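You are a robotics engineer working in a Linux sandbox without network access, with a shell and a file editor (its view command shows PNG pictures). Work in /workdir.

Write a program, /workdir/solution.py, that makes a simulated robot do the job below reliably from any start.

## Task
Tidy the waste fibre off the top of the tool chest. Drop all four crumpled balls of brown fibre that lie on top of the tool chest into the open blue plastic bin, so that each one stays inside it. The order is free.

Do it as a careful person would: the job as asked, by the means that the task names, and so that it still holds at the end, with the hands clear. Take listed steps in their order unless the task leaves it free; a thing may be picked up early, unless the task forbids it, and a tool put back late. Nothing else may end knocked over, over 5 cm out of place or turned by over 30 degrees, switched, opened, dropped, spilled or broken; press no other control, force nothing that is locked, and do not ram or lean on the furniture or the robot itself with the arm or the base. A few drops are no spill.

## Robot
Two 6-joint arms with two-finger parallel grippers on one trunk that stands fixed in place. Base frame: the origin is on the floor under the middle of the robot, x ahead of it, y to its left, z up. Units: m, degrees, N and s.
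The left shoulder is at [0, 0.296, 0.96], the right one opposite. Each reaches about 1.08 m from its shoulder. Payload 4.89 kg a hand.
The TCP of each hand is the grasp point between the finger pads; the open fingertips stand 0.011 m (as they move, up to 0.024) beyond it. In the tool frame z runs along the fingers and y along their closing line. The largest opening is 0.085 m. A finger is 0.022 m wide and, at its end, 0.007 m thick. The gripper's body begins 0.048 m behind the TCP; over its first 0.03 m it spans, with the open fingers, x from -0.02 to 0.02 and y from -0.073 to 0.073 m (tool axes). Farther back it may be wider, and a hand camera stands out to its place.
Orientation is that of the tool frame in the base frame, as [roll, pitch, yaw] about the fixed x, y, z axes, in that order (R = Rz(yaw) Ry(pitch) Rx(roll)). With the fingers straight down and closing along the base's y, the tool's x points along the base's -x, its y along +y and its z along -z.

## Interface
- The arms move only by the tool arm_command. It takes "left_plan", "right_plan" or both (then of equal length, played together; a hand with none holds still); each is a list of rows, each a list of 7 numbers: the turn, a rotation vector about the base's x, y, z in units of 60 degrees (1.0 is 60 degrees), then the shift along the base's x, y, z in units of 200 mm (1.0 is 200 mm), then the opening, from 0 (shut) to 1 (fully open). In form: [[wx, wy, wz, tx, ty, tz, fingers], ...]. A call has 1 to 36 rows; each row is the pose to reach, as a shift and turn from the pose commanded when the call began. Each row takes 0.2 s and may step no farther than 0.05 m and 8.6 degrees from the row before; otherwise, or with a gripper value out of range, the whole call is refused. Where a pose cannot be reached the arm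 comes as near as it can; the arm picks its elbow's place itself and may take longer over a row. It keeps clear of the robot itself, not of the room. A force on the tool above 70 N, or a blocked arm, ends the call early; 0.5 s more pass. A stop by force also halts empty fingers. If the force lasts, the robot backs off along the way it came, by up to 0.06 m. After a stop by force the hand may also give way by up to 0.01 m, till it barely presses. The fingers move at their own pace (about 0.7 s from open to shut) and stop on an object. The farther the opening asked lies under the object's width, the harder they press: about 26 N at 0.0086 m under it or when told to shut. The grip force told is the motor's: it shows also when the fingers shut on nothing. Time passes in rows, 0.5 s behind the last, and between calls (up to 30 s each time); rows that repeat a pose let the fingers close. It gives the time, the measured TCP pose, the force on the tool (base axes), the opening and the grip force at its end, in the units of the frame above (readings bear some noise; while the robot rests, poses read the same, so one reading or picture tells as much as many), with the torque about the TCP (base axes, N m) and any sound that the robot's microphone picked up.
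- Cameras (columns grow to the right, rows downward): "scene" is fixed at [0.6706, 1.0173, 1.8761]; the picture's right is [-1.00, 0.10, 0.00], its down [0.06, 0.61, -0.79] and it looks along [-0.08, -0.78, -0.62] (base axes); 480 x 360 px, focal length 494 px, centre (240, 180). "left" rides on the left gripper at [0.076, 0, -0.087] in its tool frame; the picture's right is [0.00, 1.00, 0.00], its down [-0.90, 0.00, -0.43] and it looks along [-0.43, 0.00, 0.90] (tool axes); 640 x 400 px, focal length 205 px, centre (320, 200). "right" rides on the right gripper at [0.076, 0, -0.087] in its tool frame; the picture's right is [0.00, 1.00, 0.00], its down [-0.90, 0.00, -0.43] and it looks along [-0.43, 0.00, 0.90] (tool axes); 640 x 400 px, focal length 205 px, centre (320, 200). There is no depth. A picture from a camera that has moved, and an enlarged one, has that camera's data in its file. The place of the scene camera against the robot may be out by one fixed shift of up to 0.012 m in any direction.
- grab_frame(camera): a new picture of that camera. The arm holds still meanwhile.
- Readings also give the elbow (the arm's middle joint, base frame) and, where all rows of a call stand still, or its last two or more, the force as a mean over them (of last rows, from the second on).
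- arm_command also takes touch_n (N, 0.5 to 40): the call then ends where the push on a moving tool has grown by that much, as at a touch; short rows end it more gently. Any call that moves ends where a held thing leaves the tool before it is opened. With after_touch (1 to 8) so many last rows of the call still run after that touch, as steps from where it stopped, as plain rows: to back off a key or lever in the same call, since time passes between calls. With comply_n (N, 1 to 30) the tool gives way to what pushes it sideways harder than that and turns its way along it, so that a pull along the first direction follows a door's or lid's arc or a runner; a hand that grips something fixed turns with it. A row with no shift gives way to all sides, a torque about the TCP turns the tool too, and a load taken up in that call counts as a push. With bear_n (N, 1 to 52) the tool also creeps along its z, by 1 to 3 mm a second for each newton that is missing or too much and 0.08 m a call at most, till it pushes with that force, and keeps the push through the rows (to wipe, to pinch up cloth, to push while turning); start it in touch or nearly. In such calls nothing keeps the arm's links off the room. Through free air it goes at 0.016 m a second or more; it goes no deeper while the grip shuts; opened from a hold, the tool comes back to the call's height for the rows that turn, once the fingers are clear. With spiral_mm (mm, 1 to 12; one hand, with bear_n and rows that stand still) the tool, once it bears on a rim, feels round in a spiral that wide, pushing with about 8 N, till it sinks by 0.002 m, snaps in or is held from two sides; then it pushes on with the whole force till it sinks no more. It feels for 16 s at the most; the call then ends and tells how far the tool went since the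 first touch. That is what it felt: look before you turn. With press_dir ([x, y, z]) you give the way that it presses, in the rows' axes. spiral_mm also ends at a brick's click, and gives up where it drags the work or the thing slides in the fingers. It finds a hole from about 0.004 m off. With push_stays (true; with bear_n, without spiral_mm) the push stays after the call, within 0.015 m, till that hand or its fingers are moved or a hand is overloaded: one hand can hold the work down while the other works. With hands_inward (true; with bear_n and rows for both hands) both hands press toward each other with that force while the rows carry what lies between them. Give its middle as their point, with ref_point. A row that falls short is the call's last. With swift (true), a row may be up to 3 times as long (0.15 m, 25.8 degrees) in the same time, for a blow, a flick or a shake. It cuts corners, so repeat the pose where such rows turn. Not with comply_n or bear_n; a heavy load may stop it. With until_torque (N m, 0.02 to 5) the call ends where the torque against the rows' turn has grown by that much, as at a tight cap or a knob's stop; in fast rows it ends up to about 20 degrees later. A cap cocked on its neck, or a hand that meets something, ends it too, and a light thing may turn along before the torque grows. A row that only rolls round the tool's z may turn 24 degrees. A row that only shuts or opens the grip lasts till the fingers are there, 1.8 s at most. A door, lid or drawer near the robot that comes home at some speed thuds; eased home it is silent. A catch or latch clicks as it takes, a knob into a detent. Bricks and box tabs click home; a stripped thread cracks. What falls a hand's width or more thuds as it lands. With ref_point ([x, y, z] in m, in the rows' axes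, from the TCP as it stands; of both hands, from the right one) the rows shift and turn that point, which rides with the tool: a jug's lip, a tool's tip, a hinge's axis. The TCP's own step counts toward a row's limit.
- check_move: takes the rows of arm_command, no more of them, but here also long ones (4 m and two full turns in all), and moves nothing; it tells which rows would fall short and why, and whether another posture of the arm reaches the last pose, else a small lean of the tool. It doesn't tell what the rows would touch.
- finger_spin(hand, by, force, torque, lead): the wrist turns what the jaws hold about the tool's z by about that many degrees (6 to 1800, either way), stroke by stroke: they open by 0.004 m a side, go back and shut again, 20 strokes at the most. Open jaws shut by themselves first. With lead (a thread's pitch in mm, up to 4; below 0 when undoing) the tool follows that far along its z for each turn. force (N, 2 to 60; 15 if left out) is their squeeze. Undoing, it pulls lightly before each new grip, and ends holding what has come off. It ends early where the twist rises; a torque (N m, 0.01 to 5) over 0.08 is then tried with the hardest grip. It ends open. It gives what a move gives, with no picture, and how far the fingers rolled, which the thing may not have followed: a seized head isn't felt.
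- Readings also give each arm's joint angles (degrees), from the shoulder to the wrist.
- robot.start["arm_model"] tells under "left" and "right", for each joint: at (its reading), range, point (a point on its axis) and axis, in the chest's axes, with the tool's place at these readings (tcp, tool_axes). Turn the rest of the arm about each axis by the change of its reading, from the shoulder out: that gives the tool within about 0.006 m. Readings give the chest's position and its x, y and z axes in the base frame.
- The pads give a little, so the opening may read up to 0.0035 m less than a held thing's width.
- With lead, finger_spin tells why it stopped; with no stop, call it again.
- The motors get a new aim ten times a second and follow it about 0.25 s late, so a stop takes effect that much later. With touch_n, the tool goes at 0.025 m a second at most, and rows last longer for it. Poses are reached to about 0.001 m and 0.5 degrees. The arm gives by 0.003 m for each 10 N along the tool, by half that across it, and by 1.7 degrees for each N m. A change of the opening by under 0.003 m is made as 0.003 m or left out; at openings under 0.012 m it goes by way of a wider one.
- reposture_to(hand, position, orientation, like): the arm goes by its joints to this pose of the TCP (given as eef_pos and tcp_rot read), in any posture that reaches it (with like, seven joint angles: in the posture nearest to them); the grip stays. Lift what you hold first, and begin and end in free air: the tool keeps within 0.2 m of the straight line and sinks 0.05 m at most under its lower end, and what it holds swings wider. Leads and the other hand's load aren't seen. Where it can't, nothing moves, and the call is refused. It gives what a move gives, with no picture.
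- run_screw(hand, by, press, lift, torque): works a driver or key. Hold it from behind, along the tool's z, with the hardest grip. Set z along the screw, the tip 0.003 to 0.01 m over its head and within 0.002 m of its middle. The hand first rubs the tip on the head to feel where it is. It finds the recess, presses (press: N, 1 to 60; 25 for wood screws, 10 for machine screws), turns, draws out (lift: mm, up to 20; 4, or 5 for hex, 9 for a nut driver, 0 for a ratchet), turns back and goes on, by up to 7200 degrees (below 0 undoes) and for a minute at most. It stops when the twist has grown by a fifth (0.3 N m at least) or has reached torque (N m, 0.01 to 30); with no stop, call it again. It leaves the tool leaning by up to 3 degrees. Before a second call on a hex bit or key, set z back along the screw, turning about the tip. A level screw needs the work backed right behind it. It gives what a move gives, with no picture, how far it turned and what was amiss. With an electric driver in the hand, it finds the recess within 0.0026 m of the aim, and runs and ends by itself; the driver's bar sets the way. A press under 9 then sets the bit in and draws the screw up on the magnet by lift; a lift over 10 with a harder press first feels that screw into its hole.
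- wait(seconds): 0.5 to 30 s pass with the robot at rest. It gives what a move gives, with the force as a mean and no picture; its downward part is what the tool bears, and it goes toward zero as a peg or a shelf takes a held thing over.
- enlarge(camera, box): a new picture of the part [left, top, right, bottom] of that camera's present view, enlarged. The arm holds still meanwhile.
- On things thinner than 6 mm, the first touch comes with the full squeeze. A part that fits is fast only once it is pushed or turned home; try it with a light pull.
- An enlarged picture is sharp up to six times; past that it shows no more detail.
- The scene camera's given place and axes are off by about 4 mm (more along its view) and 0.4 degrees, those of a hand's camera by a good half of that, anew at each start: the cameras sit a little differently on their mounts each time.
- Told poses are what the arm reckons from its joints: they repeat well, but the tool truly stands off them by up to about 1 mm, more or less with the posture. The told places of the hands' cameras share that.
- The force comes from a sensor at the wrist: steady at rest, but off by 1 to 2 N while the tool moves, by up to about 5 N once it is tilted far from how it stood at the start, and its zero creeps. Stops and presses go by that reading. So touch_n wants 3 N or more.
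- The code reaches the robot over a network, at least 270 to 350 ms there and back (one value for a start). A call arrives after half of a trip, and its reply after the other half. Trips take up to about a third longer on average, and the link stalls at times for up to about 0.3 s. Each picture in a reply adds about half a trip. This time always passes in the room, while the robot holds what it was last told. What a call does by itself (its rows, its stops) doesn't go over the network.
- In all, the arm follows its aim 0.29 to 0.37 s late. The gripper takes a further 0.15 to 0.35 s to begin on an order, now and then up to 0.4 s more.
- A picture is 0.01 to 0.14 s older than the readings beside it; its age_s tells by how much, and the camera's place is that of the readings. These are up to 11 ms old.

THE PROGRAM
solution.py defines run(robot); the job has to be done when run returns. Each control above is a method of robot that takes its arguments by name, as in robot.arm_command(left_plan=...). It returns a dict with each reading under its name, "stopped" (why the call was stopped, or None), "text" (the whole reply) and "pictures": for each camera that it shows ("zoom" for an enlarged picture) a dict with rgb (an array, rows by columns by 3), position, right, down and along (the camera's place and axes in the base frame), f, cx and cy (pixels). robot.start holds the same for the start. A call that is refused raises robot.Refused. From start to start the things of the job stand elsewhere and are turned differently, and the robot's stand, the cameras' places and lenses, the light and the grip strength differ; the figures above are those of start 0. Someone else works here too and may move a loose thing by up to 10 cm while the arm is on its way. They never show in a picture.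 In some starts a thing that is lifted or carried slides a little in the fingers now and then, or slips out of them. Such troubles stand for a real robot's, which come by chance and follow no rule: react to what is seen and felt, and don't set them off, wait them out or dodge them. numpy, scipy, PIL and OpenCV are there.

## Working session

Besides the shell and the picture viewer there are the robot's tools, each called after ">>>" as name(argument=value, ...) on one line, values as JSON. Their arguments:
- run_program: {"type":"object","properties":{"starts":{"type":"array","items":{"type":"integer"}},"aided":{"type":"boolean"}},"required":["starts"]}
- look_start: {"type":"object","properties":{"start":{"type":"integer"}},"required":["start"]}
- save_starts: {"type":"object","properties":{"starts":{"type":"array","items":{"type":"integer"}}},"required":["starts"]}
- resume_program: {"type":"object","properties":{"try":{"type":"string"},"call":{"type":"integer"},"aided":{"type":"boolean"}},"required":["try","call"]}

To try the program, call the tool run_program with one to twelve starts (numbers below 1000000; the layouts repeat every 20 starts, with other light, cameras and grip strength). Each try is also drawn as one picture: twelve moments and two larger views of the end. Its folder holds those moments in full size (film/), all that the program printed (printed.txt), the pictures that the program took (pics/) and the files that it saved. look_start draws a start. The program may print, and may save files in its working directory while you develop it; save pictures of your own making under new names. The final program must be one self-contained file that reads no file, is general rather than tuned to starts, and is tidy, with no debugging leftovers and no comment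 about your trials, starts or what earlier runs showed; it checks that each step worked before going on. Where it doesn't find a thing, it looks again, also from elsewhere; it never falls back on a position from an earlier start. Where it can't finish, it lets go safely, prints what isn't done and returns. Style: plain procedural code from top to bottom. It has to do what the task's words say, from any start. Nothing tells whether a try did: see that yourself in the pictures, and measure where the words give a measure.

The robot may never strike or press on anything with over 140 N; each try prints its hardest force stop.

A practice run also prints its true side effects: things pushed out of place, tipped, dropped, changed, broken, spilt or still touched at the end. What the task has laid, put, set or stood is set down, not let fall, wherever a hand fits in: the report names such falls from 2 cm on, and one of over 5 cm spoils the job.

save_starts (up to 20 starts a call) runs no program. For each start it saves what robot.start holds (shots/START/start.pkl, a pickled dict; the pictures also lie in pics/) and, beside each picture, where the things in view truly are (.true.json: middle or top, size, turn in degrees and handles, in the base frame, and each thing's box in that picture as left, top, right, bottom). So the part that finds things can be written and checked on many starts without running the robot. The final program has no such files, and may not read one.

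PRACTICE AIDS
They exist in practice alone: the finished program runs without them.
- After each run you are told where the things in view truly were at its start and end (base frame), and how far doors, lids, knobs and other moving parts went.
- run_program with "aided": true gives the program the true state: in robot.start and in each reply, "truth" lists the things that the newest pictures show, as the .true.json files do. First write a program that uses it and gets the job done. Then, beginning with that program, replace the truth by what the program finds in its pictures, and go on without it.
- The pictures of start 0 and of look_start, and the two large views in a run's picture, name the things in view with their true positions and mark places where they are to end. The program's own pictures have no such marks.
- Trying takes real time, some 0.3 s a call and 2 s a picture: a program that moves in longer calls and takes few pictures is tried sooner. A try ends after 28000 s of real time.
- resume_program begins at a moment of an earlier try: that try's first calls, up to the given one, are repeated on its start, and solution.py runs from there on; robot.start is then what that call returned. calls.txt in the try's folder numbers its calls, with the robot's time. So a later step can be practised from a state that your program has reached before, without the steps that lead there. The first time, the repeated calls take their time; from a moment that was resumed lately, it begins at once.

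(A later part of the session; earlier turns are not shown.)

>>> run_program(starts=[0], aided=true)

```text
start 0: the program ran to its end; ended at 370 s after 164 calls; force stops 0; side effects: none; picture: runs/006_start0/film.png
truly, at the start (base frame, m): matted fibre clump middle [0.588, -0.246, 0.987], turned -18.0 degrees; parts bin middle [0.63, -0.002, 1.022], turned -82.0 degrees; matted fibre clump middle [0.814, -0.19, 0.985], turned -106.0 degrees; matted fibre clump middle [0.649, 0.175, 0.982], turned 104.0 degrees; matted fibre clump middle [0.659, 0.313, 0.985], turned 178.0 degrees
truly, at the end (base frame, m): matted fibre clump middle [0.65, -0.028, 0.991], turned -37.0 degrees; parts bin middle [0.63, -0.002, 1.022], turned -82.0 degrees; matted fibre clump middle [0.662, 0.039, 0.979], turned -18.0 degrees; matted fibre clump middle [0.578, -0.041, 0.986], turned 98.0 degrees; matted fibre clump middle [0.615, 0.025, 0.989], turned -155.0 degrees
truly, parts that move: top tool chest drawer slides from 0 (shut) to 375 (open) mm: 0 at the start, 0 to 0 on the way, 0 at the end; second tool chest drawer slides from 0 (shut) to 375 (open) mm: 0 at the start, 0 to 0 on the way, 0 at the end; third tool chest drawer slides from 0 (shut) to 375 (open) mm: 0 at the start, 0 to 0 on the way, 0 at the end
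t=310.9 l [ 0.777  0.295  1.214  0.3   -0.001 89.9  ] w=0.0848 F=[0.1, 0.5, 0.2]  
 look#28 lrs bin [  0.634  -0.002 279.5  ] err [4. 0.] 1.5 pipe [0.834 0.242] loose binned [-22  -9]a41 [ 0 -4]a26 [ 1 -2]a23 0.5s
   cmd t=317.6 l [ 0.56  0.23  1.4   0.01 -5.9   0.1 ] w=0.0848 F=[0.0, 0.4, 0.9]  
   cmd t=320.3 l [ 0.56  0.23  1.4   0.01 -5.9   0.1 ] w=0.0848 F=[-0.1, 0.8, 1.0] r [ 0.56 -0.19  1.4   0.   -5.8   0.  ] w=0.0853 F=[-0.5, -0.4, 0.0]  
plan_look -> ('right', array([  0.777,  -0.258,   1.213,   0.   ,   0.   , -90.   ])) 0.0s
   cmd t=323.0 l [ 0.541  0.42   1.4   -0.09  -5.9    0.095] w=0.0848 F=[-0.1, 0.4, 0.2]  
   cmd t=327.8 r [  0.777  -0.258   1.213  -0.6    -0.199 -90.099] w=0.0853 F=[-0.5, 0.0, -0.3]  
 look#29 lrs bin [  0.632  -0.001 278.   ] err [2. 1.] 0.0 pipe [0.83  0.243] loose binned [-22  -9]a41 [  9 -18]a15 [  4 -13]a13 0.4s
   cmd t=334.4 r [ 0.56 -0.19  1.4   0.01 -5.8   0.1 ] w=0.0853 F=[0.2, -0.5, -0.1]  
   cmd t=337.1 l [ 0.56   0.23   1.399 -0.021 -6.1   -0.2  ] w=0.0848 F=[0.2, 0.8, 0.4] r [ 0.56 -0.19  1.4   0.01 -5.8   0.1 ] w=0.0853 F=[-0.3, -0.3, -0.4]  
plan_look -> ('left', array([  0.769,   0.092,   1.211,  -0.   ,  -8.   , 105.   ])) 0.0s
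   cmd t=340.2 r [ 0.54  -0.38   1.401  0.011 -6.2    0.1  ] w=0.0853 F=[-0.8, -0.3, -0.4]  
   cmd t=345.5 l [  0.77    0.092   1.212   0.291  -7.998 105.123] w=0.0853 F=[-0.5, 0.8, 0.5]  
 look#30 lrs bin [  0.627  -0.002 279.   ] err [-3.  0.] 1.0 pipe [0.831 0.238] loose binned [-4  1]a26 [-19  -9]a45 [-1  2]a32 0.5s
   cmd t=352.8 l [ 0.56   0.23   1.399  0.11  -5.8    0.105] w=0.0848 F=[0.3, 0.8, -0.1]  
   cmd t=355.5 l [ 0.559  0.23   1.401  0.11  -5.8    0.105] w=0.0848 F=[-0.1, 0.0, 0.1] r [ 0.559 -0.19   1.4   -0.2   -6.    -0.01 ] w=0.0853 F=[-0.5, -0.5, 0.0]  
plan_look -> ('left', array([0.583, 0.019, 1.213, 0.   , 0.   , 0.   ])) 0.0s
   cmd t=358.2 r [ 0.54  -0.381  1.4   -0.1   -6.    -0.005] w=0.0853 F=[-0.6, -0.1, -0.2]  
   cmd t=361.6 l [ 0.584  0.018  1.213  0.099 -0.4   -0.1  ] w=0.0848 F=[0.3, 0.2, 0.3]  
 look#31 lrs bin [  0.632  -0.002 278.5  ] err [2. 0.] 0.5 pipe [0.83  0.236] loose binned [24  5]a43 [1 1]a27 [-2  2]a29 0.4s
   cmd t=367.1 l [ 0.56   0.23   1.4   -0.332 -5.998 -0.316] w=0.0848 F=[-0.3, 0.6, -0.1]  
   cmd t=369.8 l [ 0.56   0.231  1.4   -0.28  -6.001  0.184] w=0.0848 F=[-0.5, 0.7, 0.6] r [ 0.56  -0.189  1.4    0.19  -6.    -0.09 ] w=0.0853 F=[-0.2, -0.7, -0.5]  
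Not done: no ball is left on the top, but only 3 are seen in the bin.
```

```bash
cd /workdir; sed 's/np.float64//g; s/array//g' runs/006_start0/printed.txt | cut -c1-260 | head -125
```

```text
   cmd t=2.8 l [ 0.559  0.23   1.4   -0.11  -5.8   -0.105] w=0.0853 F=[-0.3, 0.4, 0.5] r [ 0.56 -0.19  1.4  -0.2  -5.7  -0.01] w=0.0853 F=[-1.3, -0.1, -0.2]  
find_top -> 0.9583840373055807 0.2s
find_top -> 0.958994407175773 0.2s
   cmd t=6.0 l [ 0.56   0.231  1.4   -0.11  -5.8   -0.105] w=0.0853 F=[-0.2, 0.1, 0.3] r [ 0.56  -0.19   1.4    0.19  -6.2   -0.089] w=0.0853 F=[-0.8, -0.2, 0.0]  
find_top -> 0.9569006060898131 0.2s
 look#0 lrs bin [  0.632  -0.003 278.5  ] err [ 2. -1.] 0.5 pipe [0.831 0.24 ] loose [0.643 0.177][-6  2]a47 [ 0.811 -0.197][-3 -7]a32 [0.659 0.314][0 1]a33 [ 0.588 -0.245][0 1]a31 binned 0.5s
   cmd t=11.0 r [ 0.54  -0.38   1.4    0.1   -6.1    0.005] w=0.0853 F=[-0.3, 0.3, -0.1]  
   cmd t=14.1 l [ 0.52   0.25   1.154  0.102 -0.6    0.201] w=0.0 F=[-0.5, 0.2, 0.6]  
 look#1 lrs bin [  0.635  -0.002 279.5  ] err [5. 0.] 1.5 pipe [0.832 0.24 ] loose [0.631 0.172][-18  -3]a38 [0.641 0.321][-18   8]a30 [ 0.811 -0.199][-3 -9]a33 [ 0.587 -0.245][-1  1]a34 binned 0.4s
   cmd t=22.5 l [ 0.52   0.25   1.013  0.1   -0.1    0.2  ] w=0.0 F=[-0.2, 0.3, 0.1]  
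   cmd t=26.9 l [0.52  0.25  0.984 0.1   0.    0.2  ] w=0.0 F=[0.1, 0.0, 0.6] stopped in row 18 (left hand): the force on the tool changed by as much as was asked; the commanded pose now lies on the row's line, as far along as the tool got ["stopped in row 18 
   cmd t=30.3 l [ 0.52   0.25   1.155  0.101  0.2   -0.2  ] w=0.0 F=[-0.4, 0.3, 0.4]  
feel_height -> True 0.6s
   cmd t=33.4 l [ 0.56   0.23   1.4    0.021 -5.9    0.2  ] w=0.0853 F=[-0.8, 0.3, -0.1]  
   cmd t=36.1 l [ 0.56   0.23   1.4    0.021 -5.9    0.2  ] w=0.0853 F=[-1.1, 0.4, -0.1] r [ 0.56 -0.19  1.4   0.   -6.1   0.  ] w=0.0853 F=[-0.9, -0.8, -0.1]  
find_top -> 0.9585974129948409 0.2s
 look#2 lrs bin [  0.632  -0.003 278.5  ] err [ 2. -1.] 0.5 pipe [0.831 0.239] loose [0.643 0.177][-6  2]a47 [ 0.811 -0.197][-3 -7]a35 [0.659 0.314][0 1]a33 [ 0.587 -0.244][-1  2]a30 binned 0.5s
plan_grasp -> {'hand': 'left', 'pose': ([  0.643,   0.177,   0.988,   0.   ,   0.   , -60.   ]), 'opening': 0.085, 'cost': (35.966230807112396), 'room': (0.02473076923076944)} 0.1s
plan_grasp -> {'hand': 'right', 'pose': ([  0.811,  -0.197,   0.988,   0.   ,   0.   , -30.   ]), 'opening': 0.085, 'cost': (39.01049987833274), 'room': (0.022339431023909326)} 0.1s
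plan_grasp -> {'hand': 'left', 'pose': ([ 0.659,  0.314,  0.988,  0.   ,  0.   , 75.   ]), 'opening': 0.085, 'cost': (34.76571769937578), 'room': (0.018153717969276707)} 0.3s
plan_grasp -> {'hand': 'right', 'pose': ([  0.587,  -0.244,   0.988,   0.   ,   0.   , -60.   ]), 'opening': 0.085, 'cost': (30.467371619675696), 'room': (0.02473076923076944)} 0.2s
   cmd t=41.7 l [ 0.541  0.419  1.401 -0.243 -6.098 -0.411] w=0.0853 F=[-0.4, 0.3, 0.6]  
   cmd t=45.4 r [  0.588  -0.244   1.155   0.137  -0.036 -59.9  ] w=0.0853 F=[-0.4, 0.0, 0.5]  
 look#3 lrs bin [  0.632   0.    278.5  ] err [2. 2.] 0.5 pipe [0.83  0.242] loose [0.644 0.18 ][-5  5]a47 [ 0.805 -0.195][-9 -5]a32 [0.659 0.317][0 4]a36 [ 0.586 -0.244][-2  2]a30 binned 0.5s
plan_grasp -> {'hand': 'right', 'pose': ([  0.586,  -0.244,   0.988,   0.   ,   0.   , -60.   ]), 'opening': 0.085, 'cost': (29.243277622596253), 'room': (0.02473076923076944)} 0.1s
   cmd t=48.7 r [  0.586  -0.244   1.156   0.137  -0.036 -59.9  ] w=0.0853 F=[-0.1, 0.0, -0.1]  
   cmd t=53.9 r [  0.586  -0.244   1.053  -0.36    0.026 -60.401] w=0.0853 F=[0.2, -0.3, 0.2]  
 look#4 lr bin [  0.631   0.    278.5  ] err [1. 2.] 0.5 pipe [0.83  0.242] loose [ 0.798 -0.192][-16  -2]a32 [0.644 0.181][-5  6]a47 [0.659 0.317][0 4]a34 [ 0.586 -0.244][-2  2]a33 binned 0.4s
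   cmd t=56.5 r [  0.586  -0.244   1.043   0.086   0.05  -59.8  ] w=0.0853 F=[-0.4, 0.0, 0.7]  
   cmd t=60.2 r [  0.586  -0.244   0.988   0.137  -0.036 -59.9  ] w=0.0853 F=[0.0, -0.2, 0.0]  
 look#5 r bin [  0.631   0.    278.5  ] err [1. 2.] 0.5 pipe [0.83  0.242] loose [ 0.79  -0.191][-24  -1]a30 [0.644 0.181][-5  6]a47 [ 0.584 -0.239][-4  7]a31 [0.659 0.317][0 4]a34 binned 0.1s
reach_in -> True 0.6s
   cmd t=63.2 r [  0.586  -0.244   0.989   0.137  -0.036 -59.8  ] w=0.0413 F=[-0.2, 0.1, -0.1]  
   cmd t=66.5 r [  0.585  -0.244   1.155   0.137  -0.036 -59.8  ] w=0.0413 F=[-0.1, -0.2, -0.6]  
pick -> True 1.2s
plan_release -> [  0.649  -0.023   1.013   0.      0.    -75.   ] 0.4s
   cmd t=70.4 r [  0.65   -0.023   1.155  -0.173   0.265 -75.2  ] w=0.0413 F=[-0.2, -0.4, -0.1]  
 look#6 lrs bin [  0.628  -0.003 278.5  ] err [-2. -1.] 0.5 pipe [0.83  0.242] loose [ 0.819 -0.203][  5 -13]a33 [0.646 0.161][ -3 -14]a47 [0.659 0.317][0 4]a36 [ 0.752 -0.183][-62   7]a3 binned 0.5s
   cmd t=79.6 r [  0.649  -0.023   1.013   0.27   -0.239 -75.201] w=0.0413 F=[0.1, -0.4, 0.1]  
 look#7 l bin [  0.632  -0.002 278.5  ] err [2. 0.] 0.5 pipe [0.83  0.242] loose [ 0.819 -0.203][  5 -13]a33 [0.644 0.181][-5  6]a47 [0.659 0.317][0 4]a36 [ 0.752 -0.183][-62   7]a3 binned 0.2s
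   cmd t=82.3 r [  0.649  -0.023   1.013   0.27   -0.239 -75.201] w=0.0637 F=[0.3, -0.4, 0.0]  
   cmd t=85.2 r [  0.649  -0.024   1.155   0.27   -0.239 -75.201] w=0.0637 F=[-0.3, -0.5, -0.1]  
drop -> True 1.2s
   cmd t=89.6 r [ 0.56  -0.19   1.4   -0.28  -6.001  0.184] w=0.0853 F=[-0.3, 0.3, -0.7]  
   cmd t=92.3 l [ 0.56   0.23   1.4    0.211 -6.     0.11 ] w=0.0853 F=[-0.6, 1.0, -0.1] r [ 0.56  -0.19   1.4    0.211 -6.1    0.111] w=0.0853 F=[-0.5, 0.2, -0.6]  
find_top -> 0.9581694698574166 0.2s
 look#8 lrs bin [  0.632  -0.003 278.5  ] err [ 2. -1.] 0.5 pipe [0.831 0.238] loose [0.633 0.194][-16  19]a23 [0.652 0.159][  3 -16]a25 [ 0.81  -0.197][-4 -7]a34 [0.659 0.314][0 1]a34 binned [2 5]a19 0.5s
plan_grasp -> {'hand': 'left', 'pose': ([  0.633,   0.194,   0.988,   0.   ,   0.   , -60.   ]), 'opening': 0.085, 'cost': (42.6111378048481), 'room': (0.01088206951769051)} 6.0s
plan_grasp -> {'hand': 'left', 'pose': ([  0.652,   0.159,   0.988,   0.   ,   0.   , -60.   ]), 'opening': 0.085, 'cost': (50.372421420308115), 'room': (0.01088206951769051)} 5.9s
plan_grasp -> {'hand': 'right', 'pose': ([  0.81 ,  -0.197,   0.988,   0.   ,   0.   , -30.   ]), 'opening': 0.085, 'cost': (38.39710188609883), 'room': (0.023565599150819426)} 0.1s
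plan_grasp -> {'hand': 'left', 'pose': ([ 0.659,  0.314,  0.988,  0.   ,  0.   , 75.   ]), 'opening': 0.085, 'cost': (34.7440373532413), 'room': (0.01843071246816219)} 0.2s
   cmd t=109.5 r [ 0.54  -0.38   1.4   -0.021 -6.1   -0.2  ] w=0.0853 F=[0.1, 0.0, -0.5]  
   cmd t=113.8 l [ 0.658  0.314  1.156  0.168 -0.148 75.1  ] w=0.0853 F=[-0.9, 0.6, 0.4]  
 look#9 lrs bin [  0.633  -0.002 279.5  ] err [3. 0.] 1.5 pipe [0.832 0.241] loose [ 0.81 -0.2 ][ -4 -10]a34 [0.646 0.183][-3  8]a41 [0.66  0.315][1 2]a27 binned [2 1]a17 0.5s
plan_grasp -> {'hand': 'left', 'pose': ([ 0.66 ,  0.315,  0.988,  0.   ,  0.   , 75.   ]), 'opening': 0.085, 'cost': (31.65665983958306), 'room': (0.017724658761414255)} 0.1s
   cmd t=117.1 l [ 0.66   0.314  1.155  0.167 -0.148 75.   ] w=0.0853 F=[-1.2, 0.8, 0.0]  
   cmd t=122.2 l [ 0.66   0.315  1.054 -0.316 -0.019 75.   ] w=0.0853 F=[-0.5, 0.4, 0.5]  
 look#10 lr bin [  0.634  -0.002 279.   ] err [4. 0.] 1.0 pipe [0.832 0.241] loose [0.646 0.192][-3 17]a40 [ 0.81 -0.2 ][ -4 -10]a33 [0.66  0.313][1 0]a26 binned [2 1]a17 0.5s
   cmd t=125.1 l [ 0.66   0.314  1.043  0.167 -0.148 75.   ] w=0.0853 F=[-0.3, 0.9, 0.8]  
   cmd t=128.7 l [ 0.66   0.312  0.988  0.226  0.457 75.   ] w=0.0853 F=[-0.3, 0.7, 0.6]  
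 look#11 l bin [  0.634  -0.002 279.   ] err [4. 0.] 1.0 pipe [0.83  0.243] loose [0.645 0.202][-4 27]a40 [ 0.81 -0.2 ][ -4 -10]a33 [0.659 0.31 ][ 0 -3]a26 binned [2 1]a17 0.2s
reach_in -> True 0.7s
   cmd t=132.3 l [ 0.66   0.312  0.988  0.007  0.412 75.   ] w=0.0389 F=[-0.9, 0.9, 3.4]  
   cmd t=135.7 l [ 0.661  0.312  1.154  0.007  0.412 75.   ] w=0.0389 F=[-0.6, 0.9, -0.1]  
pick -> True 1.3s
plan_release -> [ 0.604  0.02   1.013  0.     0.    90.   ] 0.5s
   cmd t=140.3 l [ 0.604  0.021  1.156 -0.     0.    89.8  ] w=0.0389 F=[0.0, 0.7, 0.4]  
 look#12 lrs bin [  0.632   0.    279.   ] err [2. 2.] 1.0 pipe [0.831 0.237] loose [0.637 0.175][-12   0]a44 [ 0.81 -0.2 ][ -4 -10]a34 binned [1 6]a24 0.5s
   cmd t=149.5 l [ 0.605  0.02   1.013 -0.     0.    90.3  ] w=0.0389 F=[-0.4, 0.5, 0.6]  
 look#13 r bin [  0.634  -0.001 279.   ] err [4. 1.] 1.0 pipe [0.83  0.236] loose [0.637 0.175][-12   0]a44 [ 0.81 -0.2 ][ -4 -10]a34 binned [1 6]a24 0.3s
   cmd t=152.6 l [ 0.605  0.02   1.013 -0.     0.    90.3  ] w=0.0613 F=[-0.5, 0.5, 0.5]  
   cmd t=155.5 l [ 0.604  0.02   1.155 -0.     0.    90.3  ] w=0.0613 F=[-0.7, 1.0, 0.3]  
drop -> True 1.3s
   cmd t=160.4 l [ 0.56   0.23   1.401  0.01  -5.9    0.1  ] w=0.0853 F=[-0.3, 0.5, 0.2]  
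   cmd t=163.2 l [ 0.56   0.23   1.4    0.059 -5.901 -0.395] w=0.0853 F=[-0.6, 1.2, 0.0] r [ 0.56  -0.19   1.399 -0.19  -6.     0.09 ] w=0.0853 F=[-0.5, -0.8, 0.0]  
find_top -> 0.9577441728505963 0.2s
 look#14 lrs bin [  0.632  -0.003 278.5  ] err [ 2. -1.] 0.5 pipe [0.831 0.239] loose [0.655 0.161][  6 -14]a26 [0.632 0.193][-17  18]a23 [ 0.811 -0.197][-3 -7]a35 binned [-7 14]a28 [ 3 13]a8 0.5s
plan_grasp -> {'hand': 'left', 'pose': ([  0.655,   0.161,   0.988,   0.   ,   0.   , -60.   ]), 'opening': 0.085, 'cost': (54.8493631193394), 'room': (0.00870562861302386)} 6.4s
plan_grasp -> {'hand': 'left', 'pose': ([  0.632,   0.193,   0.988,   0.   ,   0.   , -60.   ]), 'opening': 0.085, 'cost': (46.498737576102485), 'room': (0.00870562861302384)} 7.3s
plan_grasp -> {'hand': 'right', 'pose': ([  0.811,  -0.197,   0.988,   0.   ,   0.   , -30.   ]), 'opening': 0.085, 'cost': (38.64727894769159), 'room': (0.022875687429592284)} 0.1s
   cmd t=181.8 l [ 0.54   0.42   1.4   -0.2   -6.4   -0.011] w=0.0853 F=[-0.2, 1.1, -0.2]  
   cmd t=185.8 r [  0.811  -0.197   1.155   0.037  -0.137 -30.   ] w=0.0853 F=[-0.5, -0.4, -0.1]  
 look#15 lrs bin [  0.629  -0.001 277.5  ] err [-1.  1.] -0.5 pipe [0.83  0.242] loose [0.644 0.18 ][-5  5]a46 [ 0.813 -0.195][-1 -5]a34 binned [ 11 -19]a14 [ 18 -22]a15 [ 3 13]a8 0.5s
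plan_grasp -> {'hand': 'right', 'pose': ([  0.813,  -0.195,   0.988,   0.   ,   0.   , -30.   ]), 'opening': 0.085, 'cost': (37.298450801593404), 'room': (0.021260805231883274)} 0.1s
   cmd t=189.1 r [  0.812  -0.195   1.155   0.037  -0.137 -30.   ] w=0.0853 F=[-0.5, -0.8, 0.0]  
   cmd t=194.2 r [  0.813  -0.195   1.053  -0.      0.    -30.   ] w=0.0853 F=[0.1, -0.5, 0.2]  
 look#16 lr bin [  0.632  -0.002 278.5  ] err [2. 0.] 0.5 pipe [0.83  0.242] loose [0.644 0.18 ][-5  5]a46 [ 0.811 -0.194][-3 -4]a33 binned [ 12 -19]a14 [-16  28]a15 [-31  63]a8 0.4s
   cmd t=197.0 r [  0.81   -0.194   1.044  -0.      0.    -30.   ] w=0.0853 F=[0.1, -0.3, 0.0]  
   cmd t=200.6 r [  0.81   -0.194   0.989  -0.      0.    -30.   ] w=0.0853 F=[-0.1, -0.1, 0.0]  
 look#17 r bin [  0.632  -0.002 278.5  ] err [2. 0.] 0.5 pipe [0.83  0.242] loose [0.644 0.18 ][-5  5]a46 [ 0.806 -0.191][-8 -1]a31 binned [ 12 -19]a14 [-16  28]a15 [-31  63]a8 0.1s
reach_in -> True 0.6s
   cmd t=204.0 r [  0.811  -0.194   0.989   0.05    0.087 -30.   ] w=0.0532 F=[-0.5, -0.5, 0.1]  
   cmd t=207.1 r [  0.811  -0.194   1.154   0.1     0.173 -30.   ] w=0.0532 F=[-0.1, -0.3, -0.3]  
pick -> True 1.2s
plan_release -> [  0.686   0.006   1.064   0.      0.    -15.   ] 0.8s
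   cmd t=211.5 r [  0.686   0.006   1.155  -0.097   0.026 -15.2  ] w=0.0532 F=[0.0, -0.8, -0.2]  
 look#18 lrs bin [  0.631  -0.003 277.   ] err [ 1. -1.] -1.0 pipe [0.832 0.24 ] loose [0.645 0.169][-4 -6]a38 binned [-15  22]a46 0.4s
   cmd t=218.4 r [  0.685   0.006   1.064  -0.      0.    -15.2  ] w=0.0532 F=[0.0, -0.9, 0.6]  
 look#19 l bin [  0.632  -0.002 278.5  ] err [2. 0.] 0.5 pipe [0.83  0.242] loose [0.644 0.181][-5  6]a47 binned [ 17 -18]a40 0.2s
   cmd t=221.3 r [  0.685   0.006   1.065   0.      0.    -14.7  ] w=0.0756 F=[-0.5, -0.4, 0.5]  
   cmd t=223.6 r [  0.685   0.006   1.154  -0.      0.    -15.2  ] w=0.0756 F=[-0.5, -0.4, -0.7]  
drop -> True 1.5s
   cmd t=227.3 r [ 0.56  -0.19   1.401  0.27  -5.801 -0.285] w=0.0853 F=[-0.9, -0.2, -0.6]  
   cmd t=230.1 l [ 0.56  0.23  1.4  -0.19 -5.7   0.09] w=0.0853 F=[-0.2, 0.3, 0.6] r [ 0.56  -0.19   1.4   -0.322 -6.199 -0.216] w=0.0853 F=[-0.7, -0.4, -0.2]  
find_top -> 0.9562497351929119 0.2s
 look#20 lrs bin [  0.631  -0.003 278.5  ] err [ 1. -1.] 0.5 pipe [0.831 0.24 ] loose [0.643 0.177][-6  2]a48 binned [-5 20]a33 [-21   2]a22 0.5s
plan_grasp -> {'hand': 'left', 'pose': ([  0.643,   0.177,   0.988,   0.   ,   0.   , -60.   ]), 'opening': 0.085, 'cost': (35.253970064741864), 'room': (0.02473076923076944)} 0.1s
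   cmd t=235.0 r [ 0.54  -0.38   1.4    0.232 -6.099  0.311] w=0.0853 F=[-0.7, -0.7, -0.5]  
   cmd t=238.7 l [  0.642   0.177   1.155   0.15   -0.26  -60.1  ] w=0.0853 F=[-0.7, 0.0, 0.6]  
 look#21 lrs bin [  0.632  -0.005 279.   ] err [ 2. -3.] 1.0 pipe [0.832 0.24 ] loose [0.644 0.177][-5  2]a41 binned [-22  -9]a40 [  6 -17]a23 0.5s
plan_grasp -> {'hand': 'left', 'pose': ([  0.644,   0.177,   0.988,   0.   ,   0.   , -75.   ]), 'opening': 0.085, 'cost': (32.682978479099255), 'room': (0.02473076923076944)} 0.1s
   cmd t=242.5 l [  0.644   0.177   1.155   0.026  -0.096 -74.7  ] w=0.0853 F=[-0.6, 0.7, 0.2]  
   cmd t=247.6 l [  0.644   0.177   1.053   0.122  -0.071 -75.1  ] w=0.0853 F=[-0.5, 0.6, 0.2]  
 look#22 lr bin [  0.632  -0.004 278.   ] err [ 2. -2.] 0.0 pipe [0.832 0.239] loose [0.644 0.18 ][-5  5]a39 binned [-22 -10]a41 [  6 -17]a23 0.5s
   cmd t=250.4 l [  0.644   0.18    1.044  -0.412  -0.006 -75.1  ] w=0.0853 F=[-0.1, 0.1, 0.6]  
   cmd t=254.0 l [  0.644   0.18    0.988   0.097   0.026 -75.1  ] w=0.0853 F=[-0.4, 0.3, 0.6]  
 look#23 l bin [  0.632  -0.004 278.   ] err [ 2. -2.] 0.0 pipe [0.829 0.24 ] loose [0.642 0.187][-7 12]a35 binned [-22 -10]a41 [  6 -17]a23 0.1s
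reach_in -> True 0.6s
   cmd t=257.4 l [  0.644   0.18    0.988   0.142   0.245 -75.1  ] w=0.0367 F=[-0.5, 0.2, 0.5]  
   cmd t=260.7 l [  0.644   0.18    1.155   0.142   0.245 -75.1  ] w=0.0367 F=[0.3, 0.5, -0.2]  
pick -> True 1.3s
plan_release -> [   0.587   -0.01     1.027    0.      16.    -105.   ] 0.6s
   cmd t=264.5 l [   0.587   -0.011    1.155    0.064   15.874 -104.628] w=0.0367 F=[0.5, 0.2, 0.4]  
 look#24 lrs bin [  0.633  -0.002 280.   ] err [3. 0.] 2.0 pipe [0.829 0.24 ] loose binned [-22 -10]a44 [ 0 -3]a25 0.5s
   cmd t=273.1 l [   0.587   -0.01     1.027   -0.269   15.999 -105.195] w=0.0365 F=[-0.5, -0.2, 0.4]  
```

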